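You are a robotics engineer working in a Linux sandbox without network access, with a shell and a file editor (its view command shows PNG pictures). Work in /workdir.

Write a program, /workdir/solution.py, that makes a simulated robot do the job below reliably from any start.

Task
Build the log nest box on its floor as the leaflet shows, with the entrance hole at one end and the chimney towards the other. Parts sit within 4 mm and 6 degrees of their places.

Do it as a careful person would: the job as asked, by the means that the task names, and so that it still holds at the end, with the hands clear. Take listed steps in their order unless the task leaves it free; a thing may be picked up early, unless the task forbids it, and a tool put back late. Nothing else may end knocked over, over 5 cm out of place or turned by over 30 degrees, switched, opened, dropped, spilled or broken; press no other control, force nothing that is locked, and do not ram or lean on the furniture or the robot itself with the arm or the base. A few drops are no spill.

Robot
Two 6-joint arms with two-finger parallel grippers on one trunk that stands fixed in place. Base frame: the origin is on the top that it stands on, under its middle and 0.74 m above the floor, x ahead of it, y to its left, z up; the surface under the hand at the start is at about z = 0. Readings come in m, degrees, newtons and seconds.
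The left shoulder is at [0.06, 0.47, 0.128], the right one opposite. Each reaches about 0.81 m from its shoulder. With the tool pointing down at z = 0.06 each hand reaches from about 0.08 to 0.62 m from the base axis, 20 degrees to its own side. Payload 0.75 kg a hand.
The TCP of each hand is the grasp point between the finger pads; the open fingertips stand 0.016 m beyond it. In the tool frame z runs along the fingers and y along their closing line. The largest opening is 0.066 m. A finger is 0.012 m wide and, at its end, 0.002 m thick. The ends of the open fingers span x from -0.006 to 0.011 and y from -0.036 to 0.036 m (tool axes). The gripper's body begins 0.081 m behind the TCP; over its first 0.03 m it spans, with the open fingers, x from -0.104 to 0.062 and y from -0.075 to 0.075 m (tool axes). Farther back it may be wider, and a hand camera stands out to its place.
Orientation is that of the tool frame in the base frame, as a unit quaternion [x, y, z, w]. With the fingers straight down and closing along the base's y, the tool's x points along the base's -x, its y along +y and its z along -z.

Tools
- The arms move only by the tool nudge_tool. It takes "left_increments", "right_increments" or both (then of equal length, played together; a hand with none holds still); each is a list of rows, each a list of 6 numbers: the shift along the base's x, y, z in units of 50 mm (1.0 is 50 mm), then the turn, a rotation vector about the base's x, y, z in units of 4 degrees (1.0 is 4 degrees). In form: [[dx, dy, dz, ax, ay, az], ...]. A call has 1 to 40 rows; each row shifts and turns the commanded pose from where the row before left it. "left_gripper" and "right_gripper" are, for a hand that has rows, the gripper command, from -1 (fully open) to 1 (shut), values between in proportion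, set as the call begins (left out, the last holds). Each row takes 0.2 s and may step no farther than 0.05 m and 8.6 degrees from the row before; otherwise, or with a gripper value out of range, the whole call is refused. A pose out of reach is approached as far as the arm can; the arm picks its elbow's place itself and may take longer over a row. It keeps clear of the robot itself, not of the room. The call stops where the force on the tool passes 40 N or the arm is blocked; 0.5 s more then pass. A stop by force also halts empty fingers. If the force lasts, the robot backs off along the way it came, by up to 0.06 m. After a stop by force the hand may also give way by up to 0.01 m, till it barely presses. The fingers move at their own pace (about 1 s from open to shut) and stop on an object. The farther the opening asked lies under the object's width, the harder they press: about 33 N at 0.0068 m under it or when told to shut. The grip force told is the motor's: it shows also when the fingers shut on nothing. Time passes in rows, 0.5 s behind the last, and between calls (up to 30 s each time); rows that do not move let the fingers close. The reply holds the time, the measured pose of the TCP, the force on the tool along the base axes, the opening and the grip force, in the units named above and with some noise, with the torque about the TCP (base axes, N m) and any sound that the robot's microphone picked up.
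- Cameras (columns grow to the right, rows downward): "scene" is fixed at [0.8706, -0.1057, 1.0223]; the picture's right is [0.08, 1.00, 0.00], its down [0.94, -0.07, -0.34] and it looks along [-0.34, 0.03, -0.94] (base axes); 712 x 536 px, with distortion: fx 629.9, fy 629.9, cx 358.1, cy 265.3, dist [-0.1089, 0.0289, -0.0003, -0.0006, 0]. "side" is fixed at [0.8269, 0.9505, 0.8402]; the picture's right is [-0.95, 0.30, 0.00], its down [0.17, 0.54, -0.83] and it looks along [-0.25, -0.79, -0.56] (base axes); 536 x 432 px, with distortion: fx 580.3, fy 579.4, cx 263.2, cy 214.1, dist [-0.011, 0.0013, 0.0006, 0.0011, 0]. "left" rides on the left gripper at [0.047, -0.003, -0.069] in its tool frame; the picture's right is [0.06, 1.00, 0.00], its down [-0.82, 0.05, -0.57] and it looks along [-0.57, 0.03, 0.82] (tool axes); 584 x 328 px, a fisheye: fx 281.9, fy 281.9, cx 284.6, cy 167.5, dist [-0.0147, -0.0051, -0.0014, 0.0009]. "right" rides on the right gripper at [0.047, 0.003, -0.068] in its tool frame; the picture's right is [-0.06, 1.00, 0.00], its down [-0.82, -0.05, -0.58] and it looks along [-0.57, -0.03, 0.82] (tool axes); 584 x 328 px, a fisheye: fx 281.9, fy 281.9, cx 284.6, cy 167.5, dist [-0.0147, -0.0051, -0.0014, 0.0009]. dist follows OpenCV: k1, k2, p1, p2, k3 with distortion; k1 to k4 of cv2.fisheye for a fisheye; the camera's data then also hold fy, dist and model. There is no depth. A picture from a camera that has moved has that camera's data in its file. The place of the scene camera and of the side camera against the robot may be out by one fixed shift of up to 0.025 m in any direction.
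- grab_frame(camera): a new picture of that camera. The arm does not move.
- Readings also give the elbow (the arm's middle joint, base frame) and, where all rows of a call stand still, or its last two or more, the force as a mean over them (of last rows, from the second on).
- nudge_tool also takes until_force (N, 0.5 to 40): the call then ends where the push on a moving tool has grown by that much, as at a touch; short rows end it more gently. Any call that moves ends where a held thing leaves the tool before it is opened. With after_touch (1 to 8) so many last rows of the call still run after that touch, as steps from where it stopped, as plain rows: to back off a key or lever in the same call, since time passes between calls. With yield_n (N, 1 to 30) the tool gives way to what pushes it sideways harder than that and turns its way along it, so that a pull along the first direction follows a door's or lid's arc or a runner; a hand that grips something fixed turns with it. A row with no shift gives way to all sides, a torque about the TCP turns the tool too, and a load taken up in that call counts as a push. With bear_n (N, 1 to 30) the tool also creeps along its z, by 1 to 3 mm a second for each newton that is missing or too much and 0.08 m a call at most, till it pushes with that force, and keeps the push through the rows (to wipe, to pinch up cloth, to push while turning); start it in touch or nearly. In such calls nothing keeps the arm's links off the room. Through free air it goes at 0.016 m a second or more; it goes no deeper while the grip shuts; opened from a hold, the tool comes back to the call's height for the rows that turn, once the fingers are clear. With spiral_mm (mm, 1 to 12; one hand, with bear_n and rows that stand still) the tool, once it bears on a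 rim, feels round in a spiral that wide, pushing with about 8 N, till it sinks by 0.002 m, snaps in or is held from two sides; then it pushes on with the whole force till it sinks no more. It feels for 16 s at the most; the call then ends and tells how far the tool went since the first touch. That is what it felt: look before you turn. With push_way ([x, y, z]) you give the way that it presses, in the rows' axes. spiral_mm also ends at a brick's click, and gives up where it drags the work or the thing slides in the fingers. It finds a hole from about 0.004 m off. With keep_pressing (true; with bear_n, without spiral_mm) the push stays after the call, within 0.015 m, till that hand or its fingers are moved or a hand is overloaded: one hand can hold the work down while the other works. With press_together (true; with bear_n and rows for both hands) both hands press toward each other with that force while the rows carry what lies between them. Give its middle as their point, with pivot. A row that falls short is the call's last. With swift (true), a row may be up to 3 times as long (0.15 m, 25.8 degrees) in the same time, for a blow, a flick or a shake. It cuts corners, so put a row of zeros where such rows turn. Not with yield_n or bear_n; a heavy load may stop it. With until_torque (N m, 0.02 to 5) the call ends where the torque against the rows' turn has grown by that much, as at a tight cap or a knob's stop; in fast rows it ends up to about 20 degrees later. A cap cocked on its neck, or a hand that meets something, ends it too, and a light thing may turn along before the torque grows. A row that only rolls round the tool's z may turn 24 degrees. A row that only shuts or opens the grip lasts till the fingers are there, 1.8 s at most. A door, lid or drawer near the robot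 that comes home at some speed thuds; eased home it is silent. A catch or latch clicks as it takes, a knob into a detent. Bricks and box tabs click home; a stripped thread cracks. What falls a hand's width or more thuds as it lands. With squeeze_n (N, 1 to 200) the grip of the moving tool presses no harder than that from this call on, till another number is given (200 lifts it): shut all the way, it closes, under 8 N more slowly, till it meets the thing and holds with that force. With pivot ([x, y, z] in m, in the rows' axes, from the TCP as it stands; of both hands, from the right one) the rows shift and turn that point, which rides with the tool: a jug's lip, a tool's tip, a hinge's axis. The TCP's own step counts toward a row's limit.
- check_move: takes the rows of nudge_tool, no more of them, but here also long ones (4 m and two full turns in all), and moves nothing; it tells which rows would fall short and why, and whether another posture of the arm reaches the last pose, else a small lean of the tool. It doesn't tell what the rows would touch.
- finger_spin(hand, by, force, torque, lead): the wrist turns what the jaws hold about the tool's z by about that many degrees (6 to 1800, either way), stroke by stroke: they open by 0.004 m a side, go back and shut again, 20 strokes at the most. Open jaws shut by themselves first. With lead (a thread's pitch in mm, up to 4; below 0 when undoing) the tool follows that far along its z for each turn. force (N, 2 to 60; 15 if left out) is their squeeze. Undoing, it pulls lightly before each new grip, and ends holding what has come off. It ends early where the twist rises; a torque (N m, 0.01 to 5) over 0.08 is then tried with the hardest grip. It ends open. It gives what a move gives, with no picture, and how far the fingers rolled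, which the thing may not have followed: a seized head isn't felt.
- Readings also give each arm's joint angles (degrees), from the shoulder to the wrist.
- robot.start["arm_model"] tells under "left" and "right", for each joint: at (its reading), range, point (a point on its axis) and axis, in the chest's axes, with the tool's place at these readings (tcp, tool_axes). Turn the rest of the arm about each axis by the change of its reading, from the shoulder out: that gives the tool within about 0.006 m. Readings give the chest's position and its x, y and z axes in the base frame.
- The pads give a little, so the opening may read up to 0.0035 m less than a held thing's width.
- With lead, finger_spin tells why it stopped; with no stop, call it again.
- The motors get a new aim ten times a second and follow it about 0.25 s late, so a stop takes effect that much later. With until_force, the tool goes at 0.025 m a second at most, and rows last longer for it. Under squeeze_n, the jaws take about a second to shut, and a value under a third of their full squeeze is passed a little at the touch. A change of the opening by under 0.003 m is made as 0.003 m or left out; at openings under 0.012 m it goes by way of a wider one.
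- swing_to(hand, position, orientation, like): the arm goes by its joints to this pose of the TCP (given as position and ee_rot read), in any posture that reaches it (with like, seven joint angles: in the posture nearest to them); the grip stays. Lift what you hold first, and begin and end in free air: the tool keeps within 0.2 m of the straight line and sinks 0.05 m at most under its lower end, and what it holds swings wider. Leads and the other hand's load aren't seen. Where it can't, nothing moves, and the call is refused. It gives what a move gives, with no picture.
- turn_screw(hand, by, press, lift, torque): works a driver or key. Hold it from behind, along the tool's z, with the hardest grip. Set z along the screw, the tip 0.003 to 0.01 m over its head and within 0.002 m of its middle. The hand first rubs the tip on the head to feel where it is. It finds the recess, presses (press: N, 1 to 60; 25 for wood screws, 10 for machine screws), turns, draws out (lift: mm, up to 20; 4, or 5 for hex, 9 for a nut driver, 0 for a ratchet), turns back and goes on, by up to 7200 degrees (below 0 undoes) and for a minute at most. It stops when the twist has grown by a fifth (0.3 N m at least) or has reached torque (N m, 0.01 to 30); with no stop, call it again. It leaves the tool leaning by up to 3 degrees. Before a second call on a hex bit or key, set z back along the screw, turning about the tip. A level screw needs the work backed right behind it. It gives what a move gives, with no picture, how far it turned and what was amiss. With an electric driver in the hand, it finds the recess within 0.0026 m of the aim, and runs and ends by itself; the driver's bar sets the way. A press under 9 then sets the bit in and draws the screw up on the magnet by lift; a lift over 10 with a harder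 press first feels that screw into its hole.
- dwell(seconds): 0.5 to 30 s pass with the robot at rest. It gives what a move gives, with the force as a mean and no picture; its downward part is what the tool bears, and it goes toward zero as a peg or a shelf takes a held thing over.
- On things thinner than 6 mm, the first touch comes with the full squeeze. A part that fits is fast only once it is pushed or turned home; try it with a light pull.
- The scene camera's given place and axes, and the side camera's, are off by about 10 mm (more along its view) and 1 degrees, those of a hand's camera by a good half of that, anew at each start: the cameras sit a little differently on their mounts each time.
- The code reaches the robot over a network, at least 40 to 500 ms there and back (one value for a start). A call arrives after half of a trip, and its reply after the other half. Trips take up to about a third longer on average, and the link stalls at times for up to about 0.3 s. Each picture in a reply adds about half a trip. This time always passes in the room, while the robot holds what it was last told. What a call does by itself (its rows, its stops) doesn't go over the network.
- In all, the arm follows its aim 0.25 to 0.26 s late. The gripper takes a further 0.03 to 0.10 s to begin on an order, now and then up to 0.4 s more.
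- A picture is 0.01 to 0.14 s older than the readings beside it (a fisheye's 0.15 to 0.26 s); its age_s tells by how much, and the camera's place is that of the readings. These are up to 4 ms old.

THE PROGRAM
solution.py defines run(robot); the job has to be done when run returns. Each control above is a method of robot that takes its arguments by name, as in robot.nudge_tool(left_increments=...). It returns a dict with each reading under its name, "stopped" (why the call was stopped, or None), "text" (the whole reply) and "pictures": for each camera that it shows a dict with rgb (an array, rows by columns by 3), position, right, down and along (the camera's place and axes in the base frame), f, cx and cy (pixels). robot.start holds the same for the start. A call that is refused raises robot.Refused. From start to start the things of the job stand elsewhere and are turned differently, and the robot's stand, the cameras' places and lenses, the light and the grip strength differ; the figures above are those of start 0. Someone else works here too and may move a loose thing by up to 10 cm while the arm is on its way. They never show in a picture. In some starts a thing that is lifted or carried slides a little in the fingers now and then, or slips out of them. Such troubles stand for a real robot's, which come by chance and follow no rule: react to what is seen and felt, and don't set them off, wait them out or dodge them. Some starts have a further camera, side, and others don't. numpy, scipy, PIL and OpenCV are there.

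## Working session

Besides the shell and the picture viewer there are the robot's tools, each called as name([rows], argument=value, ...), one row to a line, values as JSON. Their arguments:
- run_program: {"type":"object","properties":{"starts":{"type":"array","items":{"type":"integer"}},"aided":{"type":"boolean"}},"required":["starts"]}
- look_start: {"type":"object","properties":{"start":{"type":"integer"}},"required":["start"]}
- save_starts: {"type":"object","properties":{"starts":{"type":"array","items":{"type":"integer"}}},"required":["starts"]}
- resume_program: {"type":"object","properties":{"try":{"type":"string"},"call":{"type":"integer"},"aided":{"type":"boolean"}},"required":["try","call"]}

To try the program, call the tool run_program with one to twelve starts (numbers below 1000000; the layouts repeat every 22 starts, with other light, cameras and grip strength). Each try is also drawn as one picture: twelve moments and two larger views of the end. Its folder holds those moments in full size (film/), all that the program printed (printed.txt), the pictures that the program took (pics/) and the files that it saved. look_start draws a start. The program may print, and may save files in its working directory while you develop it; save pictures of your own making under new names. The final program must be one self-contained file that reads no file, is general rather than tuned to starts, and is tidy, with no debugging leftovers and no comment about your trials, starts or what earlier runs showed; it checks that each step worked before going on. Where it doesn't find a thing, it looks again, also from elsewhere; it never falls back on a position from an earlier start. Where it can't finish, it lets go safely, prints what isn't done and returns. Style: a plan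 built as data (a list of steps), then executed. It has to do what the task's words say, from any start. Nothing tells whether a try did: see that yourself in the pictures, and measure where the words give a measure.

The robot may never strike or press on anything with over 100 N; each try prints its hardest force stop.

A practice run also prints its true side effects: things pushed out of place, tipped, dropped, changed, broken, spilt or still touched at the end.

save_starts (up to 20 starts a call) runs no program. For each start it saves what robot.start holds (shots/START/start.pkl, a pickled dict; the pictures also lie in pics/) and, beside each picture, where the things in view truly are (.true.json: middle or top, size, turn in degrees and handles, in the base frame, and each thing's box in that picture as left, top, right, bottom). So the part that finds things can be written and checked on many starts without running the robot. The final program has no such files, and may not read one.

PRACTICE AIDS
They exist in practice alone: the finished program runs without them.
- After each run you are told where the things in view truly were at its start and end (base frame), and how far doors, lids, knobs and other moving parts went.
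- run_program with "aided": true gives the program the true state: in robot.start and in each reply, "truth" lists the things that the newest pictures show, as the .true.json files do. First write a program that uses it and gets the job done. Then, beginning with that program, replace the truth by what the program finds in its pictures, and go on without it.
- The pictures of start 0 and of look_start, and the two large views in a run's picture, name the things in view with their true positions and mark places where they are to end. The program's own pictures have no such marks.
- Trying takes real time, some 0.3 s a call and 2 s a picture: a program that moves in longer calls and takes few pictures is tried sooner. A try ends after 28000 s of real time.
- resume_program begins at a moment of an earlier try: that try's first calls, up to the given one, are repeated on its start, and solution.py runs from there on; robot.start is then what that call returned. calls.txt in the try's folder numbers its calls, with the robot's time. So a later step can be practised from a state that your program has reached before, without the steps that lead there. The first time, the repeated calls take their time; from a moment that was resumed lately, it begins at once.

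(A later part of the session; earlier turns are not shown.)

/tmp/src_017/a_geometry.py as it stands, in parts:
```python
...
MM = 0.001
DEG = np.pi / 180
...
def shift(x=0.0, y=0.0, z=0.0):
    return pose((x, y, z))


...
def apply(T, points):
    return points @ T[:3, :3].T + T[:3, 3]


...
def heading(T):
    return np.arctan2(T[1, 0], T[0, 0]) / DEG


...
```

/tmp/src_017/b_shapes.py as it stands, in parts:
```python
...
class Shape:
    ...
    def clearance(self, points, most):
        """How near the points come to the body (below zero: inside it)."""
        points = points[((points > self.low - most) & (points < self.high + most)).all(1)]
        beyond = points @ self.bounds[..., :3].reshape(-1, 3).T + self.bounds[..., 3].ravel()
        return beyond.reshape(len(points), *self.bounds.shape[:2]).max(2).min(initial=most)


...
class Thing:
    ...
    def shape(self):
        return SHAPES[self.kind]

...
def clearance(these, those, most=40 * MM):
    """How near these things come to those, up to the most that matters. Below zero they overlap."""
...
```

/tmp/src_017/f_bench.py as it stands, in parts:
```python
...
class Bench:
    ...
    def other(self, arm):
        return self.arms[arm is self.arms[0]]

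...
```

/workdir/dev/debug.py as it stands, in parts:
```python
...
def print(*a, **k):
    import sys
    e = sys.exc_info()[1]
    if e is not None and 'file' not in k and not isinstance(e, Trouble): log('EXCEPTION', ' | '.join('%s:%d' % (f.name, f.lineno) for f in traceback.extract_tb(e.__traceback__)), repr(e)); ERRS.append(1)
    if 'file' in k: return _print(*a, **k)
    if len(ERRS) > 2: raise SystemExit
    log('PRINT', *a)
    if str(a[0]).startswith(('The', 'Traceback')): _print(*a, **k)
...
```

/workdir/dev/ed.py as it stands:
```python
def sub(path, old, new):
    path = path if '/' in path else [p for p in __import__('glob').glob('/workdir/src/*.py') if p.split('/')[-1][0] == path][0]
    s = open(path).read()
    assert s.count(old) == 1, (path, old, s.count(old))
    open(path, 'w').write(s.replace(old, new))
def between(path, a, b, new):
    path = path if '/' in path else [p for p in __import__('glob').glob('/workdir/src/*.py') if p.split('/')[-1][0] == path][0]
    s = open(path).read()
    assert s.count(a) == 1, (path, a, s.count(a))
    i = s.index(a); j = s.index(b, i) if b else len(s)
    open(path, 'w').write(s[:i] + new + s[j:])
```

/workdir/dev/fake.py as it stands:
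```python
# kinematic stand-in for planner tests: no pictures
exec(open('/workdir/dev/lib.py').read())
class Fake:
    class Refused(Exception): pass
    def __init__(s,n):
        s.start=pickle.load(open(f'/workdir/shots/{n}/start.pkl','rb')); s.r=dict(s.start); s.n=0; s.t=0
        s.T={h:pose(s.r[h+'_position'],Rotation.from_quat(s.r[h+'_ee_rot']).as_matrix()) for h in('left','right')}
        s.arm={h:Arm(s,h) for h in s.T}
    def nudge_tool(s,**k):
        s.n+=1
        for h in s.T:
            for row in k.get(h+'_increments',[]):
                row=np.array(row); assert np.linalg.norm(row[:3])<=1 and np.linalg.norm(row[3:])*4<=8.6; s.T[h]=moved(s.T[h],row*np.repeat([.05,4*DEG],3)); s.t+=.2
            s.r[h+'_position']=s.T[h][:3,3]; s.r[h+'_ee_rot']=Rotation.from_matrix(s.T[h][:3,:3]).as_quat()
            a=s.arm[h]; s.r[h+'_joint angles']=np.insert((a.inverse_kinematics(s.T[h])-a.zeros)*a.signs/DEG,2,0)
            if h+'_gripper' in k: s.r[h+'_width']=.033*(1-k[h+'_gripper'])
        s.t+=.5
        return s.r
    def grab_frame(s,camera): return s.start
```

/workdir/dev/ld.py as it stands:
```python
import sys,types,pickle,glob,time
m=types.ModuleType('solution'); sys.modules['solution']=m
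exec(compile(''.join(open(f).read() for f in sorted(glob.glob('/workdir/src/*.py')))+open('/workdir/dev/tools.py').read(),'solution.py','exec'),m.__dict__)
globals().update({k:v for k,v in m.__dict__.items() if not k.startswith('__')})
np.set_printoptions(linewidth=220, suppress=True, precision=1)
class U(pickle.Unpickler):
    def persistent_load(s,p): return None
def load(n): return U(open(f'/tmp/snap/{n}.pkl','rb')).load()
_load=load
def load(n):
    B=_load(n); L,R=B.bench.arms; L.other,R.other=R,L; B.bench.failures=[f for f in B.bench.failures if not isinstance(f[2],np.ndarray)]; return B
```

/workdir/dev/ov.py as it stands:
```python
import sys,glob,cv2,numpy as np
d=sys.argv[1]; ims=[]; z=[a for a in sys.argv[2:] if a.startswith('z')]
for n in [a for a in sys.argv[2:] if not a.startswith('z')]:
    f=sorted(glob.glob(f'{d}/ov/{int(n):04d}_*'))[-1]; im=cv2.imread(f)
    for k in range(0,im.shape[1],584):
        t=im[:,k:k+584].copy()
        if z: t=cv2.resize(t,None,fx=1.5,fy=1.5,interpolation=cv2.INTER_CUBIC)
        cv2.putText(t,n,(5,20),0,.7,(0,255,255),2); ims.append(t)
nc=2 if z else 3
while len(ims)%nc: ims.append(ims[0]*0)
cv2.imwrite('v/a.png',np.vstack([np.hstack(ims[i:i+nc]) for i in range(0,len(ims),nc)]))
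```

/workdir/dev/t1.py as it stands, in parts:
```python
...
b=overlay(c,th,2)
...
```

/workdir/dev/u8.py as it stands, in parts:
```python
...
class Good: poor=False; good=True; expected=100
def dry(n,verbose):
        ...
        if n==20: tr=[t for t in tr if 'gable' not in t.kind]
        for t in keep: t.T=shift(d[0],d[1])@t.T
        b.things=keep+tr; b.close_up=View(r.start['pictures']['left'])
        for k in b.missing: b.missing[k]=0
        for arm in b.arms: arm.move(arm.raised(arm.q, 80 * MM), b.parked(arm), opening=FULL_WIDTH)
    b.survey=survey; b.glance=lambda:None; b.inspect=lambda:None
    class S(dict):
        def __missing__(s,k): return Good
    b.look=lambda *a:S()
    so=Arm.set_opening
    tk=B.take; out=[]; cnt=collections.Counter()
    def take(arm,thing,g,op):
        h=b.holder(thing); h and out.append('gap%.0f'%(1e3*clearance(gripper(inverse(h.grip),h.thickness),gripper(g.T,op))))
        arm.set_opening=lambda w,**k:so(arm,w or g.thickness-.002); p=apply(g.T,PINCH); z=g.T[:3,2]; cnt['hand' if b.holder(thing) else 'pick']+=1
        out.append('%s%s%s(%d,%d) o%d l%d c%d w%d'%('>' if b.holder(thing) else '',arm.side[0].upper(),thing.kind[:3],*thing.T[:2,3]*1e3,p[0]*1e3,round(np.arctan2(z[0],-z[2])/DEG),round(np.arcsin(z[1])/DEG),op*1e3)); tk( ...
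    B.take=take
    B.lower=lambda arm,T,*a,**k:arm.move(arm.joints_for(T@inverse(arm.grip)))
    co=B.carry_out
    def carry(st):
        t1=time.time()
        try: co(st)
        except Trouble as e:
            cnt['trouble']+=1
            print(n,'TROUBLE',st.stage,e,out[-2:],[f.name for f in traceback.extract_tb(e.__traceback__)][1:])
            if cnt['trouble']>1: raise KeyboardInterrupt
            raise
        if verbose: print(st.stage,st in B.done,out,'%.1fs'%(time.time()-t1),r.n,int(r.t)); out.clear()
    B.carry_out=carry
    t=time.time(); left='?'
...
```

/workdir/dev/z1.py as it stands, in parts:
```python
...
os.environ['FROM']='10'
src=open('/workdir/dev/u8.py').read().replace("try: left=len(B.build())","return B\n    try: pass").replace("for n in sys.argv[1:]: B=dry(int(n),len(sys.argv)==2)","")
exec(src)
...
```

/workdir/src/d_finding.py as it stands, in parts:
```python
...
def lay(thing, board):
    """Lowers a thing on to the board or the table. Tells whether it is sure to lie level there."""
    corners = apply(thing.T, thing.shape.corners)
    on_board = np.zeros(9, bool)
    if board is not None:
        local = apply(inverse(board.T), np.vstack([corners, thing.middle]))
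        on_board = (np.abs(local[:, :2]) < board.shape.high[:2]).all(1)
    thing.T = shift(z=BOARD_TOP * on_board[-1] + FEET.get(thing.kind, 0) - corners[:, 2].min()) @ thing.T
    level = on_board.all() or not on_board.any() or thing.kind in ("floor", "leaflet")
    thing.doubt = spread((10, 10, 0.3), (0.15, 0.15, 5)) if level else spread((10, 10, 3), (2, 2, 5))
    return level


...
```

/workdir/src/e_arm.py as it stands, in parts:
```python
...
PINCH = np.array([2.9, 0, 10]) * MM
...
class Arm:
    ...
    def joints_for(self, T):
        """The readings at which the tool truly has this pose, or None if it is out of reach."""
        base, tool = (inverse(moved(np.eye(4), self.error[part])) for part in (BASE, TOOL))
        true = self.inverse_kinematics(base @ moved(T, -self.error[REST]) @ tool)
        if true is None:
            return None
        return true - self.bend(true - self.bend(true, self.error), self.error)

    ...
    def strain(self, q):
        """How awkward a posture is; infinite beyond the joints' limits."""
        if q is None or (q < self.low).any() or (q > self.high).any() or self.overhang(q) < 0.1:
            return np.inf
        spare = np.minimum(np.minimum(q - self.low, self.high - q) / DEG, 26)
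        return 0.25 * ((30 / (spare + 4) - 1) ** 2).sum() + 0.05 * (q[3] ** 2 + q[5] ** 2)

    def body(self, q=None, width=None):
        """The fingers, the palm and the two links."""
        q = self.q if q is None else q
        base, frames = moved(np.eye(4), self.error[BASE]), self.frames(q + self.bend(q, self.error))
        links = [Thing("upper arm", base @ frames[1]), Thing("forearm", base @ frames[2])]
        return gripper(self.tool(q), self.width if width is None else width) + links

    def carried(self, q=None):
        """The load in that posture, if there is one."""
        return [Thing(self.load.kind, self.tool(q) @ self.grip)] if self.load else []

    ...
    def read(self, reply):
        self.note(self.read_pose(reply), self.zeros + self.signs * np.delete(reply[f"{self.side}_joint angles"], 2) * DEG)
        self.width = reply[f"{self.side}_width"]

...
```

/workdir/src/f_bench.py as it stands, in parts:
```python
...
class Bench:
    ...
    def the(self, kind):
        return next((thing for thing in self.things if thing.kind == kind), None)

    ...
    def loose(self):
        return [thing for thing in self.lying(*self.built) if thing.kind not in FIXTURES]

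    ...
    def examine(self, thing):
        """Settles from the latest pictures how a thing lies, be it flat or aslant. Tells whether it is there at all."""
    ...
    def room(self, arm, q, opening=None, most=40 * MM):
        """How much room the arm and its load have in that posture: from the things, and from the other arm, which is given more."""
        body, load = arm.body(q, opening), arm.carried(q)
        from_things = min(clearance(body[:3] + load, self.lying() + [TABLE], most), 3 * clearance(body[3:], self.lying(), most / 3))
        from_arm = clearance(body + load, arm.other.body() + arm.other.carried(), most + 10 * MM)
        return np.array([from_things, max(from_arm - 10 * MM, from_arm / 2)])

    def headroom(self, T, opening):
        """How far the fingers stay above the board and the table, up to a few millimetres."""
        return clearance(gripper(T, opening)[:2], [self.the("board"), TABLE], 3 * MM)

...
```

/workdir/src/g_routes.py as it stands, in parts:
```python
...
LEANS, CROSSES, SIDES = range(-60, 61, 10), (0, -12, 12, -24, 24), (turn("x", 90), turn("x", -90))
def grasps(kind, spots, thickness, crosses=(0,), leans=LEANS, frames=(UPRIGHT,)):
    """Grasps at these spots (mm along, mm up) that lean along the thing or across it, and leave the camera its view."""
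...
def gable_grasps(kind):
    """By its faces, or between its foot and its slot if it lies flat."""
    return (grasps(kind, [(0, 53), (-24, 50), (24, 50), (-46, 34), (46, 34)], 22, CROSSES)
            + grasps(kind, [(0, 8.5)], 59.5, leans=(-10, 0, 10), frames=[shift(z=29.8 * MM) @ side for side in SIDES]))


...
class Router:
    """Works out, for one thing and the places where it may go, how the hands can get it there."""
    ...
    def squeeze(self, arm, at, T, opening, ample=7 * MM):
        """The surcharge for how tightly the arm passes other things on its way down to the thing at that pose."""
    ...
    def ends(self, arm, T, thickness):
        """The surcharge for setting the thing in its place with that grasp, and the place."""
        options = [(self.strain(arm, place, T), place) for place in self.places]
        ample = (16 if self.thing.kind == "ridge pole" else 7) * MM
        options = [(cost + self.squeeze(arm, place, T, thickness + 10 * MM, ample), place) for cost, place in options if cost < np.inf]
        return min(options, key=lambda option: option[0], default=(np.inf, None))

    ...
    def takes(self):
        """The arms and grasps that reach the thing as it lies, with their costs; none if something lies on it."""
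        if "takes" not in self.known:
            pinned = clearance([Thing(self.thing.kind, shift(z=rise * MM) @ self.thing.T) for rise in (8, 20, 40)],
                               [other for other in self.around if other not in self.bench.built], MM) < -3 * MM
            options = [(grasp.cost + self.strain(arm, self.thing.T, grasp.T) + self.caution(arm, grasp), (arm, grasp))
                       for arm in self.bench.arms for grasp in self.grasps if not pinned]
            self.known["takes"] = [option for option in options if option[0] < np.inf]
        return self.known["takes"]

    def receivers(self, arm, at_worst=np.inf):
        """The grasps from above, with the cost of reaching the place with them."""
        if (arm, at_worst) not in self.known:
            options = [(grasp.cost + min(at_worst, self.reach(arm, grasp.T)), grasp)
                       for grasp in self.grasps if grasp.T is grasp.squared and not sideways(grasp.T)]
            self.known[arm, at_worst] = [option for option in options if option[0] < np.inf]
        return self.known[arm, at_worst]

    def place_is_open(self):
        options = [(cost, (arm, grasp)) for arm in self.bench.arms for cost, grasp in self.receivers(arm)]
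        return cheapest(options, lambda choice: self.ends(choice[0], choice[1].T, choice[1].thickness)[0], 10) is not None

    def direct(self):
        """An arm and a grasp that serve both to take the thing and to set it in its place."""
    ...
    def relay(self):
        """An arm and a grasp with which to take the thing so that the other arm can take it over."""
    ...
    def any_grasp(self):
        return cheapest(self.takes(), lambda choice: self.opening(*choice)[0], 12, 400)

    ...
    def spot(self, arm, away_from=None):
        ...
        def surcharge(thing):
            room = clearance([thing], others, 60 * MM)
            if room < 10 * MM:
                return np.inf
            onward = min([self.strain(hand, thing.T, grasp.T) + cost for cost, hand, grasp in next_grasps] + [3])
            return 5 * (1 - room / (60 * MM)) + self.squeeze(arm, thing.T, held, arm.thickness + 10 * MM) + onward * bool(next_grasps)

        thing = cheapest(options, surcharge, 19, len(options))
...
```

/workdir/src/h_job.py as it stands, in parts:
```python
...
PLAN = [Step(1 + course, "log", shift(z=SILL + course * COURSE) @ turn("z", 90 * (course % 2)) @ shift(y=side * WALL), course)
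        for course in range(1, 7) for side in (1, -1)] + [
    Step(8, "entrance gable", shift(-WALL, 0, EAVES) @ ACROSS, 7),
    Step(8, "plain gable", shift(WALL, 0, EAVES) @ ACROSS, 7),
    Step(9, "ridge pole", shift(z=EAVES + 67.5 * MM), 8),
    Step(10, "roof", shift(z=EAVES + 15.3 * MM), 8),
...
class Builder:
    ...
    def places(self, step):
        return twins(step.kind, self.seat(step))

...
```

```bash
cd /workdir; export OMP_NUM_THREADS=1; sed -i 's/\.carried(/.cargo(/g; s/    def carried(self/    def cargo(self/' src/e_arm.py src/f_bench.py src/h_job.py; python3 - <<'E'
exec(open('dev/ed.py').read())
sub('dev/u8.py',"    b.look=lambda *a:S()\n","""    b.look=lambda *a:S()
    def watched(arm):
        def move(*goals,**k):
            import sys as _s; who=_s._getframe(1).f_code.co_name; worst=[1,1]
            if who=='travel':
                for a,c in zip((arm.q,)+goals,goals):
                    for q in np.linspace(a,c,8):
                        worst[0]=min(worst[0],clearance(arm.body(q)+arm.cargo(q),arm.other.body()+arm.other.cargo(),.03))
                if worst[0]<.014: out.append('NEAR%.0f'%(worst[0]*1e3)); cnt['near%.0f'%(worst[0]*1e3)]+=1
            Arm.move(arm,*goals,**k)
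        arm.move=move
    for a in b.arms: watched(a)
""")
E
sed -i 's/b.room(L,goal,op)\/MM/b.room(L,goal,op)\/MM/; s/round(b.room(L,x,66\*MM,.1)\/MM,1)/np.round(b.room(L,x,66*MM,.1)\/MM)/; s/^qs=.*//; s/^print(.stop.*//; s/^for a in L.body.*//; s/^    print(a.kind.*//' /tmp/t1.py; python3 /tmp/t1.py | tail -16; cat /tmp/s1.txt /tmp/s2.txt
```

```text
[40.3 -4.  86.  -0.1 88.   0.4] [ 73.4  38.   52.8 -34.2  66.7  13.9] log
nudge_tool 34 [38.0, 6.4, 0.0, 76.3, 41.8, 74.4, 96.7] [69.5, 28.7, 0.0, 67.1, -33.6, 69.1, 13.8] [0.3448, 0.0845, 0.3216] [0.3493, 0.0091, 0.1706] [5.1, -2.9, 1.6]
[0.3205, 0.0423, 0.2126] [73.4, 26.7, 0.0, 64.0, -34.2, 66.7, 13.8]
ends inf [-20.3   5.6  12.8  -8.4 147.8 -31. ] [[-0.9 -0.   0.5 -0. ]
 [-0.2  0.9 -0.3  0. ]
 [-0.4 -0.4 -0.8  0. ]
 [ 0.   0.   0.   1. ]]
2.076792093655651 [[-0.8  0.  -0.6  0. ]
 [ 0.   1.   0.   0. ]
 [ 0.6  0.  -0.8  0. ]
 [ 0.   0.   0.   1. ]]
goal [-40.3  23.1  67.7 -39.2  74.3 -96.2] [40.  7.]
-> [-33.2  20.6  59.8 -39.6  86.8 -97.6] [359.4 134.4 317.7]
    [100. 100.]    [100. 100.]    [100. 100.]    [100. 100.]    [100. 100.]    [100. 100.]    [100. 100.]    [100. 100.]    [100. 100.]    [100. 100.]    [100.  62.]    [100.  22.]
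-> [-40.3  23.1  67.7 -39.2  74.3 -96.2] [341.7  83.2 258.9]
    [100.  22.]    [100.  21.]    [100.  20.]    [100.  18.]    [100.  17.]    [100.  16.]    [100.  14.]    [100.  10.]    [100.   7.]    [100.   7.]    [100.   7.]    [100.   7.]
```

```bash
cd /workdir; export OMP_NUM_THREADS=1; FROM=9 timeout 570 python3 dev/u8.py 20 6 15 16 2 11 0 1 3 8 2>&1 | cut -c1-260; cat /tmp/s1.txt /tmp/s2.txt
```

```text
20 left 0 {'pick': 3, 'hand': 2} Lrid(430,122) o24 l-50 c0 w40 gap20 >Rrid(333,-65) o-12 l20 c0 w40 Lroo(431,261) o-13 l30 c0 w52 gap12 >Rroo(329,60) o13 l-50 c0 w52 Lchi(660,255) o0 l-40 c0 w49 cpu 27 sim 149
6 left 0 {'pick': 3, 'hand': 2, 'near14': 1} Lrid(422,114) o24 l-50 c0 w40 gap20 >Rrid(332,-65) o-12 l20 c0 w40 NEAR14 Lroo(421,255) o-13 l30 c0 w52 gap12 >Rroo(330,60) o13 l-50 c0 w52 Lchi(551,310) o0 l0 c50 w49 cpu 26 sim 155
15 left 0 {'pick': 3, 'hand': 2, 'near14': 1} Lrid(430,122) o24 l-50 c0 w40 gap20 >Rrid(333,-65) o-12 l20 c0 w40 Lroo(421,262) o-13 l50 c0 w52 gap13 >Rroo(329,-59) o13 l-20 c0 w52 NEAR14 Lchi(584,339) o0 l0 c50 w49 cpu 28 sim 157
16 left 0 {'pick': 3, 'hand': 2} Lrid(422,74) o24 l-50 c0 w40 gap20 >Rrid(332,-65) o-12 l20 c0 w40 Lroo(419,213) o-13 l30 c0 w52 gap12 >Rroo(369,59) o13 l-50 c0 w52 Lchi(651,269) o0 l0 c-50 w49 cpu 25 sim 154
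2 left 0 {'pick': 3} Lrid(430,122) o0 l-40 c0 w40 Lroo(427,261) o0 l-50 c0 w52 Lchi(646,307) o0 l40 c0 w49 cpu 18 sim 98
11 left 0 {'pick': 3} Lrid(430,122) o-12 l-40 c0 w40 Lroo(426,261) o0 l-40 c0 w52 Lchi(558,266) o0 l0 c40 w49 cpu 19 sim 105
0 left 0 {'pick': 3, 'hand': 2, 'near14': 1} Lrid(430,122) o24 l-50 c0 w40 gap20 >Rrid(329,-66) o-12 l20 c0 w40 Lroo(425,262) o-13 l50 c0 w52 gap13 >Rroo(329,-59) o13 l-20 c0 w52 NEAR14 Lchi(551,266) o0 l0 c-50 w49 cpu 28 sim 164
1 left 0 {'pick': 3, 'hand': 2} Lrid(430,122) o24 l-50 c0 w40 gap20 >Rrid(332,-65) o-12 l20 c0 w40 Lroo(427,260) o-13 l30 c0 w52 gap12 >Rroo(329,59) o13 l-50 c0 w52 Lchi(593,161) o0 l50 c0 w49 cpu 25 sim 150
3 left 0 {'pick': 3, 'hand': 2} Lrid(425,123) o24 l-50 c0 w40 gap20 >Rrid(332,-65) o-12 l20 c0 w40 Lroo(427,260) o-13 l30 c0 w52 gap12 >Rroo(330,60) o13 l-50 c0 w52 Lchi(644,310) o0 l0 c50 w49 cpu 26 sim 149
8 left 0 {'pick': 3, 'hand': 2} Lrid(430,122) o24 l-50 c0 w40 gap20 >Rrid(330,-65) o-12 l20 c0 w40 Lroo(431,261) o-13 l30 c0 w52 gap12 >Rroo(329,0) o13 l-50 c0 w52 Lchi(560,335) o0 l-50 c0 w49 cpu 27 sim 156
saved 575
```

```bash
cd /workdir; export OMP_NUM_THREADS=1; cat > /tmp/t5.py <<'E'
exec(open('/workdir/dev/ld.py').read())
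B=load('017_start20_575'); b=B.bench
step=[s for s in PLAN if s not in B.done][0]; pole=b.the('ridge pole'); pl=B.places(step)
for t in b.things: print(t.kind,np.round(t.T[:3,3]*1e3),round(heading(t.T)),np.round(t.T[2,:3],2),t in b.built)
r=Router(b,pole,pl); print('open',r.place_is_open(),'takes',len(r.takes()),'direct',r.direct(),'relay',r.relay(),'any',r.any_grasp())
o=sorted([(c,(a,g)) for a in b.arms for c,g in r.receivers(a)],key=lambda k:k[0])
print(len(o))
for c,(a,g) in o[:25]:
    print(a.side,round(c,1),'o%d l%d'%(apply(g.T,PINCH)[0]*1e3,round(np.arctan2(g.T[0,2],-g.T[2,2])/DEG)),r.ends(a,g.T,g.thickness)[0])
E
python3 /tmp/t5.py
```

```text
board [509. -95.   9.] 180 [-0. -0.  1.] False
floor [449. -94.  12.] 180 [-0. -0.  1.] True
roof [441. 236.  12.] 180 [-0. -0.  1.] False
log [451. -38.  77.] 180 [-0.  0.  1.] True
log [451. -38.  54.] 180 [-0.  0.  1.] True
log [393. -93.  42.] -90 [ 0. -0.  1.] True
log [505. -94.  42.] -91 [0. 0. 1.] True
log [506. -95.  65.] -90 [0. 0. 1.] True
log [394. -94.  65.] -90 [0. 0. 1.] True
log [ 450. -150.   77.] 180 [-0.  0.  1.] True
log [ 449. -150.   54.] 179 [-0.  0.  1.] True
log [394. -93.  89.] -90 [0. 0. 1.] True
log [ 450. -149.  101.] 179 [-0. -0.  1.] True
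log [506. -94.  89.] -91 [0. 0. 1.] True
log [450. -38. 101.] 180 [-0.  0.  1.] True
leaflet [286.  15.   0.] -6 [ 0. -0.  1.] False
ridge pole [438.  98.  20.] 180 [0. 0. 1.] False
chimney [667. 229.  31.] 144 [ 0. -0.  1.] False
entrance gable [506. -94. 101.] -91 [-0.  0.  1.] True
plain gable [394. -93. 102.] 89 [-0.  0.  1.] True
open False takes 0 direct None relay None any None
210
right 0.1 o0 l20 inf
right 0.1 o0 l-20 inf
right 0.2 o0 l10 inf
right 0.2 o0 l-10 inf
right 0.2 o0 l30 inf
right 0.2 o0 l-30 inf
right 0.3 o-12 l10 inf
right 0.3 o12 l-10 inf
right 0.3 o0 l-20 inf
right 0.3 o0 l20 inf
right 0.3 o-12 l20 inf
right 0.3 o12 l-20 inf
right 0.3 o-12 l-20 inf
right 0.3 o12 l20 inf
right 0.3 o0 l-10 inf
right 0.3 o0 l10 inf
right 0.3 o0 l-30 inf
right 0.3 o0 l30 inf
right 0.4 o-12 l-30 inf
right 0.4 o12 l30 inf
right 0.4 o-12 l30 inf
right 0.4 o12 l-30 inf
right 0.4 o11 l-10 inf
right 0.4 o-11 l10 inf
right 0.4 o0 l-40 inf
```

```bash
cd /workdir; export OMP_NUM_THREADS=1; grep -c "MOVED board" runs/017_*/log.txt | tr '\n' ' '; grep "MOVED board" runs/017_start20/log.txt | sed 's/look.*MOVED board/MB/' | cut -c1-90 | head -20; grep -n "FEET\b\|FIXTURES" src/*.py | head -4; cat >> /tmp/t5.py <<'E'
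print(b.the('board').T, np.sqrt(np.diag(b.the('board').doubt))*1e3)
c,(a,g)=o[0]
for p in pl:
    q=a.joints_for(p@g.T)
    if a.strain(q)<np.inf:
        print(p*1e3)
        for part in a.body(q,.026):
            print(part.kind,[(t.kind,round(clearance([part],[t],.02)*1e3)) for t in r.around+[Thing('ridge pole',p)] if clearance([part],[t],.02)<.019])
print([(t.kind,round(clearance([Thing(pole.kind,shift(z=z*MM)@pole.T)],[t],.02)*1e3)) for z in (8,20,40) for t in r.around if t not in b.built])
E
python3 /tmp/t5.py | tail -24
```

```text
runs/017_start14/log.txt:5 runs/017_start15/log.txt:26 runs/017_start16/log.txt:0 runs/017_start20/log.txt:3 runs/017_start42/log.txt:0 runs/017_start500001/log.txt:1 runs/017_start500002/log.txt:1 runs/017_start6/log.txt:0 [212 373s] MB [-3.3 -1.  -0.1 -0.1 -0.8 -0.1] 1.1s
[304 503s] MB [-2.7 -1.4  0.6 -0.3 -1.6  0.1] MOVED roof [-0.2 -3.4  0.   0.  -0.   0.1] 1
[547 855s] MB [ 0.5 -2.   4.9  0.8 -0.9 -0.3] POOR floor 34/61 w0.20 POOR log 1/17 w0.25 1
src/d_finding.py:6:FEET = {"log": 0.8 * MM, "ridge pole": 0.4 * MM}
src/d_finding.py:15:FIXTURES = "board", "leaflet", "floor"
src/d_finding.py:41:    thing.T = shift(z=BOARD_TOP * on_board[-1] + FEET.get(thing.kind, 0) - corners[:, 2].min()) @ thing.T
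src/d_finding.py:225:        if len(found) < count and (depth > -2 * MM or thing.kind == "roof") and colouring > (0 if thing.kind in FIXTURES else 0.2):
right 0.3 o0 l10 inf
right 0.3 o0 l-30 inf
right 0.3 o0 l30 inf
right 0.4 o-12 l-30 inf
right 0.4 o12 l30 inf
right 0.4 o-12 l30 inf
right 0.4 o12 l-30 inf
right 0.4 o11 l-10 inf
right 0.4 o-11 l10 inf
right 0.4 o0 l-40 inf
[[-1.  -0.  -0.   0.5]
 [ 0.  -1.  -0.  -0.1]
 [-0.  -0.   1.   0. ]
 [ 0.   0.   0.   1. ]] [ 1.1  2.4  1.3 12.5 13.7 12.8]
[[    7.5 -1000.     -0.    505. ]
 [ 1000.      7.5    -0.    -94.1]
 [    0.     -0.   1000.     42. ]
 [    0.      0.      0.   1000. ]]
finger [('board', 16), ('floor', 7), ('log', 2), ('log', 5), ('log', 6), ('log', 0), ('log', 7), ('entrance gable', 8), ('ridge pole', 5)]
other finger [('board', 16), ('floor', 7), ('log', 2), ('log', 3), ('log', 6), ('log', 1), ('log', 5), ('entrance gable', 7), ('ridge pole', 5)]
palm [('log', 18), ('log', -2), ('log', 1), ('entrance gable', -12)]
upper arm []
forearm []
[('board', -5), ('roof', 20), ('leaflet', 20), ('chimney', 20), ('board', 7), ('roof', 20), ('leaflet', 20), ('chimney', 20), ('board', 20), ('roof', 20), ('leaflet', 20), ('chimney', 20)]
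```

```bash
cd /workdir; export OMP_NUM_THREADS=1; python3 - <<'E'
exec(open('dev/ed.py').read())
sub('d','    if board is not None:\n        local','    if board is not None and thing.kind != "board":\n        local')
sub('g','[other for other in self.around if other not in self.bench.built], MM) < -3 * MM','[other for other in self.bench.loose() if other in self.around], MM) < -3 * MM')
E
cat >> dev/ld.py <<'E'
def nextstep(B):
    key=lambda s:(s.stage,s.kind,tuple(np.round(s.place[:3,3],4)))
    done={key(s) for s in B.done}
    return [s for s in PLAN if key(s) not in done][0]
E
sleep 200; cat /tmp/s2.txt; ls /tmp/snap | grep 017
```

```text
saved 673
017_start20_575.pkl
017_start500002_673.pkl
017_start6_125.pkl
017_start6_128.pkl
```

```bash
cd /workdir; export OMP_NUM_THREADS=1; cat > /tmp/t6.py <<'E'
exec(open('/workdir/dev/ld.py').read())
B=load('017_start500002_673'); b=B.bench
step=nextstep(B); th=b.the('plain gable'); b.examine(th); pl=B.places(step)
np.set_printoptions(precision=2)
print(th.T, b.the('board').T, apply(th.T,th.shape.skin)[:,2].min())
r=Router(b,th,pl); print('open',r.place_is_open(),'takes',len(r.takes()),'any',r.any_grasp())
for c,(a,g) in sorted(r.takes(),key=lambda k:k[0])[:20]:
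    T=th.T@g.T
    print(a.side,round(c,1),g.thickness,apply(g.T,PINCH)*1e3,T[:3,2],T[:3,1],'head',b.headroom(T,min(.066,g.thickness+.011))*1e3,r.squeeze(a,th.T,g.T,min(.066,g.thickness+.011)))
E
python3 /tmp/t6.py; python3 dev/ov.py runs/017_start500002 673 z; grep -h "HOOK DROP\|examine" runs/01[5-7]_start50*/log.txt | cut -c1-150
```

```text
[[-0.13 -0.35 -0.93  0.36]
 [-0.99 -0.04  0.15 -0.26]
 [-0.09  0.94 -0.34  0.04]
 [ 0.    0.    0.    1.  ]] [[-1.    0.    0.01  0.51]
 [-0.   -1.    0.   -0.1 ]
 [ 0.01  0.    1.    0.  ]
 [ 0.    0.    0.    1.  ]] 0.0005020768980774359
open True takes 6 any None
right 0.1 0.059500000000000004 [ 0.   8.5 29.8] [ 0.32 -0.13 -0.94] [-0.93  0.15 -0.34] head 3.0 inf
right 0.1 0.059500000000000004 [ 0.   8.5 29.8] [ 0.35  0.04 -0.94] [-0.93  0.15 -0.34] head 3.0 inf
right 0.2 0.059500000000000004 [ 0.   8.5 29.8] [ 0.37  0.21 -0.91] [-0.93  0.15 -0.34] head 3.0 inf
right 0.7 0.059500000000000004 [ 0.   8.5 29.8] [ 0.37  0.21 -0.91] [ 0.93 -0.15  0.34] head 3.0 inf
right 1.1 0.059500000000000004 [ 0.   8.5 29.8] [ 0.35  0.04 -0.94] [ 0.93 -0.15  0.34] head 3.0 inf
right 2.9 0.059500000000000004 [ 0.   8.5 29.8] [ 0.32 -0.13 -0.94] [ 0.93 -0.15  0.34] head 3.0 inf
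[28 108s] examine plain gable True [ 0.  -0.   0.1 -0.   0.  -0. ] at [ 344.7 -357.9   50.2] zz [ 0.1 -0.  10. ]
[118 261s] HOOK DROP log [361.6  51.3 327.3]
[126 285s] examine log True [-1.  -0.5 -2.2 19.7 77.   3.7] at [322.7 -25.   18.1] zz [-0.8 -9.7  2.4]
[137 316s] HOOK DROP log [299.8 -27.9 185.6]
[144 334s] examine log True [ -0.1   0.3  -0.1 -14.9 -88.8  -0.1] at [310.4  -7.2  11.5] zz [-0. -0. 10.]
[376 709s] HOOK DROP entrance gable [608.1 266.  146.4]
[385 734s] examine entrance gable True [-0.1 -0.   0.2 -0.   0.  -0. ] at [589.7 246.7  50.2] zz [-0.  -5.8  8.1]
[678 1214s] HOOK DROP roof [446.2 -74.3 234.3]
[686 1235s] examine roof True [ 4.5 -2.4 12.9 -3.3 -1.9 -0.2] at [449.7 -70.1 185.9] zz [-0.4  0.5 10. ]
[799 1369s] HOOK DROP roof [449.1 -71.6 220.9]
[838 1495s] examine roof False [ 0.  0.  0. -0.  0.  0.] at [297.4 182.2  56.1] zz [-0.  0. 10.]
[853 1559s] examine roof False [0. 0. 0. 0. 0. 0.] at [472.4 -85.9 188.4] zz [ 2.4 -0.   9.7]
[880 1661s] examine ridge pole False [ 0.  0.  0. -0. -0. -0.] at [582.6 162.7  23.7] zz [-0. 10.  0.]
[893 1725s] examine roof False [0. 0. 0. 0. 0. 0.] at [381.3 -32.1 146.1] zz [-4.9  0.6  8.7]
[905 1800s] examine roof True [ 0.3 -0.2 -0.7 -0.5 -0.3 -0.2] at [443.7 -73.6 171.1] zz [ 0.   0.1 10. ]
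[907 1804s] examine plain gable False [0. 0. 0. 0. 0. 0.] at [742.  624.3  10.8] zz [-0. 10. -0.]
[912 1830s] examine plain gable False [0. 0. 0. 0. 0. 0.] at [742.2 624.5  10.8] zz [-0. 10. -0.]
[928 1888s] examine entrance gable False [0. 0. 0. 0. 0. 0.] at [195.4 -76.1 189.5] zz [6.3 3.9 6.7]
[941 1945s] examine plain gable False [ 0.  0.  0. -0.  0. -0.] at [400.2 127.   22.4] zz [-0. 10. -0.]
[969 2019s] examine ridge pole False [0. 0. 0. 0. 0. 0.] at [432.3 -62.3 111.3] zz [  0.  -10.    0.9]
[980 2069s] examine ridge pole False [0. 0. 0. 0. 0. 0.] at [430.7 -41.7 117.3] zz [0.3 9.7 2.5]
[983 2083s] examine plain gable True [-0.2 -0.4  1.1 -0.5 -0.1  0.1] at [502.  -75.5 140.2] zz [ 0.  -0.1 10. ]
[988 2097s] examine entrance gable True [175.1  21.  133.4  -7.8 -52.6  73.4] at [429.7 -41.4 167.5] zz [-5.4 -6.   5.9]
[997 2132s] examine log False [ 0.  0.  0.  0. -0. -0.] at [316.1 -59.2  11.5] zz [-0. -0. 10.]
[1000 2142s] examine entrance gable False [0. 0. 0. 0. 0. 0.] at [742.5 623.6  11.3] zz [-0. 10. -0.]
[1006 2166s] examine log False [0. 0. 0. 0. 0. 0.] at [315.3 -23.8  11.9] zz [-0.  0. 10.]
[1009 2179s] examine entrance gable False [0. 0. 0. 0. 0. 0.] at [405.3 -95.4 155.1] zz [ 0.5  0.3 10. ]
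[1015 2199s] examine entrance gable False [0. 0. 0. 0. 0. 0.] at [741.5 623.9  11.3] zz [-0. 10. -0.]
[1018 2207s] examine log False [0. 0. 0. 0. 0. 0.] at [773.9 557.1  11.5] zz [ 0. -0. 10.]
[1022 2226s] examine ridge pole True [ 16.2   8.2 -12.   -9.9 -21.6  15.1] at [426.3 -54.7  89.4] zz [-6.5 -7.6  1.1]
[1027 2245s] examine log False [0. 0. 0. 0. 0. 0.] at [273.5  14.3  11.5] zz [-0.  0. 10.]
[1043 2297s] examine log False [ 0.  0.  0. -0. -0.  0.] at [ 318.8 -288.9   11.9] zz [ -0. -10.   0.]
[1050 2322s] examine log False [0. 0. 0. 0. 0. 0.] at [394.8 132.5  23.4] zz [ 0.  0. 10.]
[1094 2443s] examine ridge pole True [  15.9    6.7  -10.    85.2   17.8 -105.9] at [425.  -53.8  88.6] zz [-6.9  7.2  0.6]
[1097 2453s] examine log False [0. 0. 0. 0. 0. 0.] at [779.3 561.1  11.5] zz [ 0.  0. 10.]
[1124 2542s] examine log False [ 0.  0.  0. -0.  0.  0.] at [ 313.9 -287.8   11.8] zz [-0. 10.  0.]
[1131 2566s] examine log False [ 0.  0.  0.  0. -0.  0.] at [393.1 139.   23.3] zz [ 0. -0. 10.]
[1199 2756s] examine ridge pole True [  0.2  -0.1  -1.  -28.8   6.6  -0.7] at [537.6 124.4  23.7] zz [-0. 10.  0.]
[1201 2765s] examine entrance gable True [ 63.4 112.3  68.6 -34.  117.5 -24.1] at [443.   57.5  54.4] zz [ 5.2 -6.9 -5. ]
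[1203 2770s] examine log True [  0.2  -0.2  -0.1 -90.   -0.    0.1] at [459.9  41.7  23.5] zz [ 0. -0. 10.]
[1213 2803s] examine entrance gable True [-22.7 -36.1  62.  -79.5 100.  -50.8] at [442.7  57.8  54.8] zz [ 5.2 -6.9 -5. ]
[1223 2837s] examine entrance gable True [ 14.4   9.1  35.3 -34.3  -1.2 -72.1] at [442.5  57.5  55.1] zz [-5.3  6.8 -5. ]
[114 231s] HOOK DROP log [ 561.7 -181.1  103.1]
[122 252s] examine log True [-0. -0. -0. -0. -0.  0.] at [ 565.9 -182.5   23.5] zz [ 0.  0. 10.]
[205 408s] HOOK DROP log [446.3 -47.7  86.1]
[215 429s] examine log True [  0.2  -0.3  -0.1  60.8 110.1 -18.2] at [432.7 -32.9  57.4] zz [-1.4  9.9  0.9]
[480 783s] HOOK DROP log [ 468.3 -135.9  137.8]
[488 804s] examine log True [ 0.1  0.3 -0.3 -2.1  0.4 -0.1] at [ 468.1 -140.9  111.6] zz [ 0.   0.1 10. ]
[440 716s] HOOK DROP log [ 492.4 -190.3  142.1]
[448 738s] examine log True [ 0. -0. -0. -0.  0.  0.] at [ 495.9 -218.4   23.6] zz [  0. -10.   0.]
[619 1052s] HOOK DROP entrance gable [538.  421.  106.7]
[627 1073s] examine entrance gable True [ 0.  0. -0.  0. -0.  0.] at [541.7 420.3  38.3] zz [ 0.  0. 10.]
[665 1137s] HOOK DROP plain gable [ 387.1 -273.2  177.5]
[673 1158s] examine plain gable True [ 0.   0.2  0.9 -1.  -0.1 -0. ] at [ 328.1 -253.6   24.5] zz [-0.9  9.4 -3.4]
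```

View /workdir/v/a.png

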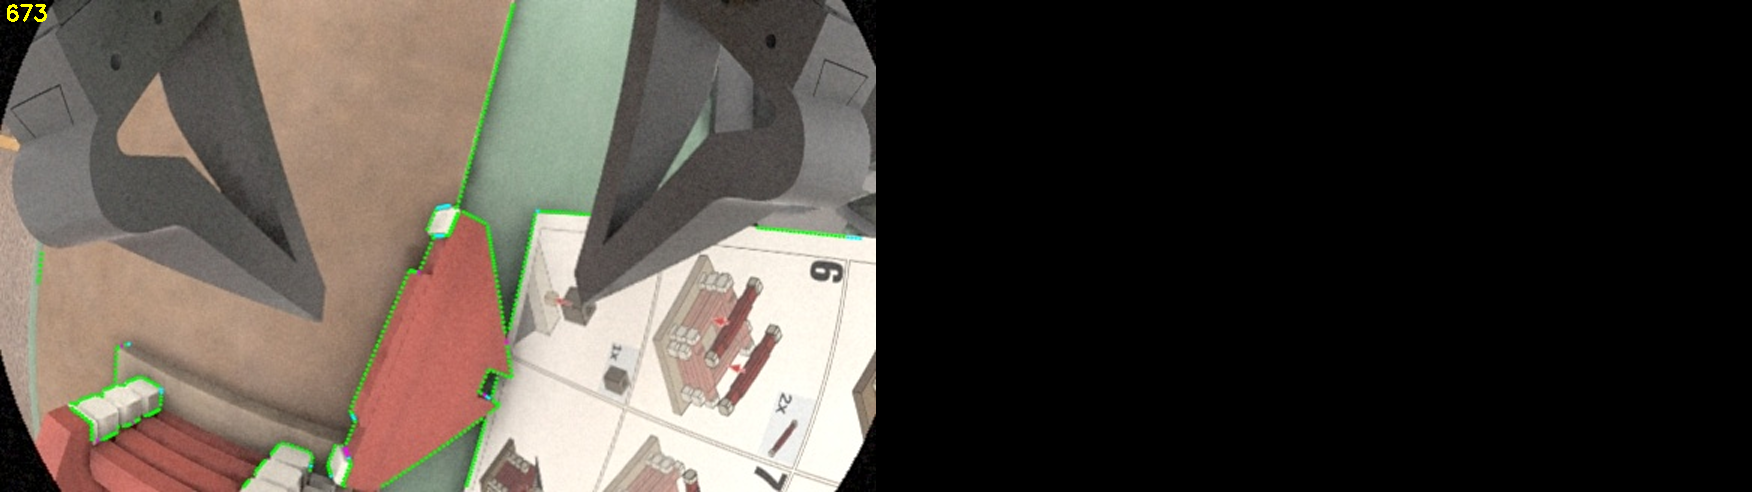

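```bash
cd /workdir; export OMP_NUM_THREADS=1; python3 - <<'E'
exec(open('dev/ed.py').read())
between('g','def gable_grasps','GRASPS = {','''def gable_grasps(kind):
    """By its faces, or between its foot and its slot if it lies flat."""
    flat = [shift(z=29.8 * MM) @ side for side in SIDES]
    return (grasps(kind, [(0, 53), (-24, 50), (24, 50), (-46, 34), (46, 34)], 22, CROSSES)
            + grasps(kind, [(0, 8.5)], 59.5, (0,), (-10, 0, 10), flat) + grasps(kind, [(0, 4)], 59.5, (-12, 12), (-10, 0, 10), flat))


''')
E
python3 /tmp/t6.py | tail -22
```

```text
       [ 0.  ,  0.  ,  0.  ,  1.  ]]), squared=array([[ 0.98, -0.  ,  0.17, -0.  ],
       [ 0.17, -0.  , -0.98,  0.01],
       [ 0.  ,  1.  , -0.  ,  0.03],
       [ 0.  ,  0.  ,  0.  ,  1.  ]]), thickness=0.059500000000000004, cost=np.float64(2.0)))
right 0.1 0.059500000000000004 [ 0.   8.5 29.8] [ 0.32 -0.13 -0.94] [-0.93  0.15 -0.34] head 3.0 inf
right 0.1 0.059500000000000004 [ 0.   8.5 29.8] [ 0.35  0.04 -0.94] [-0.93  0.15 -0.34] head 3.0 inf
right 0.2 0.059500000000000004 [ 0.   8.5 29.8] [ 0.37  0.21 -0.91] [-0.93  0.15 -0.34] head 3.0 inf
right 0.7 0.059500000000000004 [ 0.   8.5 29.8] [ 0.37  0.21 -0.91] [ 0.93 -0.15  0.34] head 3.0 inf
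right 1.1 0.059500000000000004 [ 0.   8.5 29.8] [ 0.35  0.04 -0.94] [ 0.93 -0.15  0.34] head 3.0 inf
right 2.0 0.059500000000000004 [ 0.   4.  29.8] [ 0.12 -0.1  -0.99] [-0.98  0.14 -0.14] head 3.0 0.0
right 2.0 0.059500000000000004 [ 0.   4.  29.8] [ 0.15  0.07 -0.99] [-0.98  0.14 -0.14] head 3.0 0.07673176645727332
right 2.1 0.059500000000000004 [ 0.   4.  29.8] [ 0.17  0.24 -0.96] [-0.98  0.14 -0.14] head 3.0 0.8671782390874798
right 2.2 0.059500000000000004 [ 0.   4.  29.8] [ 0.5  -0.16 -0.85] [-0.83  0.16 -0.53] head 3.0 inf
right 2.2 0.059500000000000004 [ 0.   4.  29.8] [ 0.53  0.01 -0.84] [-0.83  0.16 -0.53] head 3.0 inf
right 2.3 0.059500000000000004 [ 0.   4.  29.8] [ 0.17  0.24 -0.96] [ 0.98 -0.14  0.14] head 3.0 1.5879421501717963
right 2.3 0.059500000000000004 [ 0.   4.  29.8] [ 0.15  0.07 -0.99] [ 0.98 -0.14  0.14] head 3.0 0.17716221915163843
right 2.4 0.059500000000000004 [ 0.   4.  29.8] [ 0.12 -0.1  -0.99] [ 0.98 -0.14  0.14] head 3.0 0.0
right 2.5 0.059500000000000004 [ 0.   4.  29.8] [ 0.55  0.18 -0.82] [-0.83  0.16 -0.53] head 3.0 inf
right 2.9 0.059500000000000004 [ 0.   8.5 29.8] [ 0.32 -0.13 -0.94] [ 0.93 -0.15  0.34] head 3.0 inf
right 3.0 0.059500000000000004 [ 0.   4.  29.8] [ 0.55  0.18 -0.82] [ 0.83 -0.16  0.53] head 3.0 inf
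right 3.7 0.059500000000000004 [ 0.   4.  29.8] [ 0.53  0.01 -0.84] [ 0.83 -0.16  0.53] head 3.0 inf
right 5.8 0.059500000000000004 [ 0.   4.  29.8] [ 0.5  -0.16 -0.85] [ 0.83 -0.16  0.53] head 3.0 inf
```

```bash
cd /workdir; export OMP_NUM_THREADS=1; cat src/a_geometry.py; cat dev/mk.sh
```

```text
import collections
import copy
import itertools
from dataclasses import dataclass, replace

import cv2
import numpy as np
from scipy.linalg import block_diag, eigh
from scipy.spatial import ConvexHull
from scipy.spatial.transform import Rotation

MM = 0.001
DEG = np.pi / 180


# ---------------------------------------------------------------- rigid poses (4 x 4 matrices)

def pose(position=(0, 0, 0), rotation=None):
    T = np.eye(4)
    T[:3, 3] = position
    if rotation is not None:
        T[:3, :3] = rotation
    return T


def turn(axis, degrees):
    """The pose that turns about the x, y or z axis."""
    i, j = {"x": (1, 2), "y": (2, 0), "z": (0, 1)}[axis]
    c, s = np.cos(degrees * DEG), np.sin(degrees * DEG)
    T = np.eye(4)
    T[i, i], T[i, j], T[j, i], T[j, j] = c, -s, s, c
    return T


def shift(x=0.0, y=0.0, z=0.0):
    return pose((x, y, z))


def inverse(T):
    return pose(-T[:3, :3].T @ T[:3, 3], T[:3, :3].T)


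def apply(T, points):
    return points @ T[:3, :3].T + T[:3, 3]


def unit(v):
    return v / np.maximum(np.linalg.norm(v, axis=-1, keepdims=True), 1e-12)


def moved(T, step):
    """T after a shift and a turn about its own origin, both given in the base axes."""
    return pose(T[:3, 3] + step[:3], cv2.Rodrigues(np.array(step[3:], float))[0] @ T[:3, :3])


def gap(T, origin):
    """The step for which moved(origin, step) is T."""
    rotation = Rotation.from_matrix(T[:3, :3] @ origin[:3, :3].T).as_rotvec()
    return np.concatenate([T[:3, 3] - origin[:3, 3], rotation])


def distance(T, other):
    """Metres and degrees between two poses."""
    step = gap(T, other)
    return np.linalg.norm(step[:3]), np.linalg.norm(step[3:]) / DEG


def heading(T):
    return np.arctan2(T[1, 0], T[0, 0]) / DEG


def cross_matrix(v):
    return np.array([[0, -v[2], v[1]], [v[2], 0, -v[0]], [-v[1], v[0], 0]])


def spread(mm, degrees, axes=np.eye(3)):
    """The covariance of a pose with these standard deviations along and about the axes."""
    scale = block_diag(axes, axes) * np.concatenate([np.ones(3) * mm * MM, np.ones(3) * degrees * DEG])
    return scale @ scale.T


def carried(lever):
    """Turns a small step of a body about one point into its step about the point that lies a lever away."""
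    A = np.eye(6)
    A[:3, 3:] = -cross_matrix(lever)
    return A


def motions(centre, steps):
    """A stack of poses, one for each step about the centre."""
    stack = np.tile(np.eye(4), (len(steps), 1, 1))
    stack[:, :3, :3] = Rotation.from_rotvec(steps[:, 3:]).as_matrix()
    stack[:, :3, 3] = centre - stack[:, :3, :3] @ centre + steps[:, :3]
    return stack
#!/bin/bash
# mk.sh [final | extra.py]
cd /workdir
if [ "$1" = final ]; then cat src/*.py > solution.py; else cat src/*.py > solution.py; echo >> solution.py; cat dev/tools.py $1 dev/debug.py >> solution.py; fi
python3 -m py_compile solution.py && wc -l solution.py
```

```bash
cd /workdir; export OMP_NUM_THREADS=1; python3 - <<'E'
exec(open('dev/ed.py').read())
sub('g','''            return 5 * (1 - room / (60 * MM)) + self.squeeze(arm, thing.T, held, arm.thickness + 10 * MM) + onward * bool(next_grasps)
''','''            tight = min(9, self.squeeze(arm, thing.T, held, arm.thickness + 10 * MM))
            return 5 * (1 - room / (60 * MM)) + tight + onward * bool(next_grasps)
''')
E
sed -n 1,33p src/d_finding.py; (timeout 575 python3 dev/u8.py 6 15 > /tmp/u8a.txt 2>&1 &  timeout 575 python3 dev/u8.py 20 3 > /tmp/u8b.txt 2>&1; wait); cat /tmp/u8a.txt /tmp/u8b.txt | cut -c1-250
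```

```text
# ---------------------------------------------------------------- finding things in a picture

BOARD_TOP = 12 * MM
FEET = {"log": 0.8 * MM, "ridge pole": 0.4 * MM}
CELL = 3 * MM
AREA = np.stack(np.meshgrid(np.arange(0.06, 0.86, CELL), np.arange(-0.8, 0.8, CELL), indexing="ij"), -1)

# The ways in which each kind of thing can lie.
UPRIGHT, TIPPED = np.eye(4), turn("x", 90)
RESTS = {kind: [UPRIGHT] for kind in ("board", "leaflet", "floor", "roof")}
RESTS.update({kind: [UPRIGHT, TIPPED] for kind in ("log", "plain gable", "entrance gable", "ridge pole", "chimney")})
ROLLS = {"log": [UPRIGHT, TIPPED], "ridge pole": [UPRIGHT, TIPPED], "chimney": [UPRIGHT, TIPPED, turn("y", 90)]}
FIXTURES = "board", "leaflet", "floor"


def white_balance(rgb):
    """The gains that give the board, seen round the red parts, its usual colour."""
    rgb = cv2.blur(rgb.astype(np.float32), (3, 3))
    red = cv2.morphologyEx(np.uint8(rgb[..., 0] > 1.75 * rgb[..., 1] + 8), cv2.MORPH_OPEN, np.ones((4, 4)))
    away = cv2.distanceTransform(1 - red, cv2.DIST_L2, 3)
    around = rgb[(away > 6) & (away < 16)]
    around = around[(around[:, 0] > 1.08 * around[:, 1]) & (around[:, 0] < 1.6 * around[:, 1])]
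    return BOARD_RGB / np.median(around, axis=0) if len(around) > 200 else np.ones(3)


def levelled(T):
    """The pose after the least turn that sets one of its axes upright."""
    axis = T[:3, np.abs(T[2, :3]).argmax()]
    return moved(T, [0, 0, 0, *np.cross(axis, (0, 0, np.sign(axis[2])))])


6 left 0 {'pick': 17, 'hand': 2, 'near14': 1} cpu 50 sim 480
15 left 0 {'pick': 17, 'hand': 3, 'near14': 1} cpu 51 sim 492
20 left 0 {'pick': 17, 'hand': 2} cpu 49 sim 475
3 left 0 {'pick': 17, 'hand': 2} cpu 48 sim 471
```

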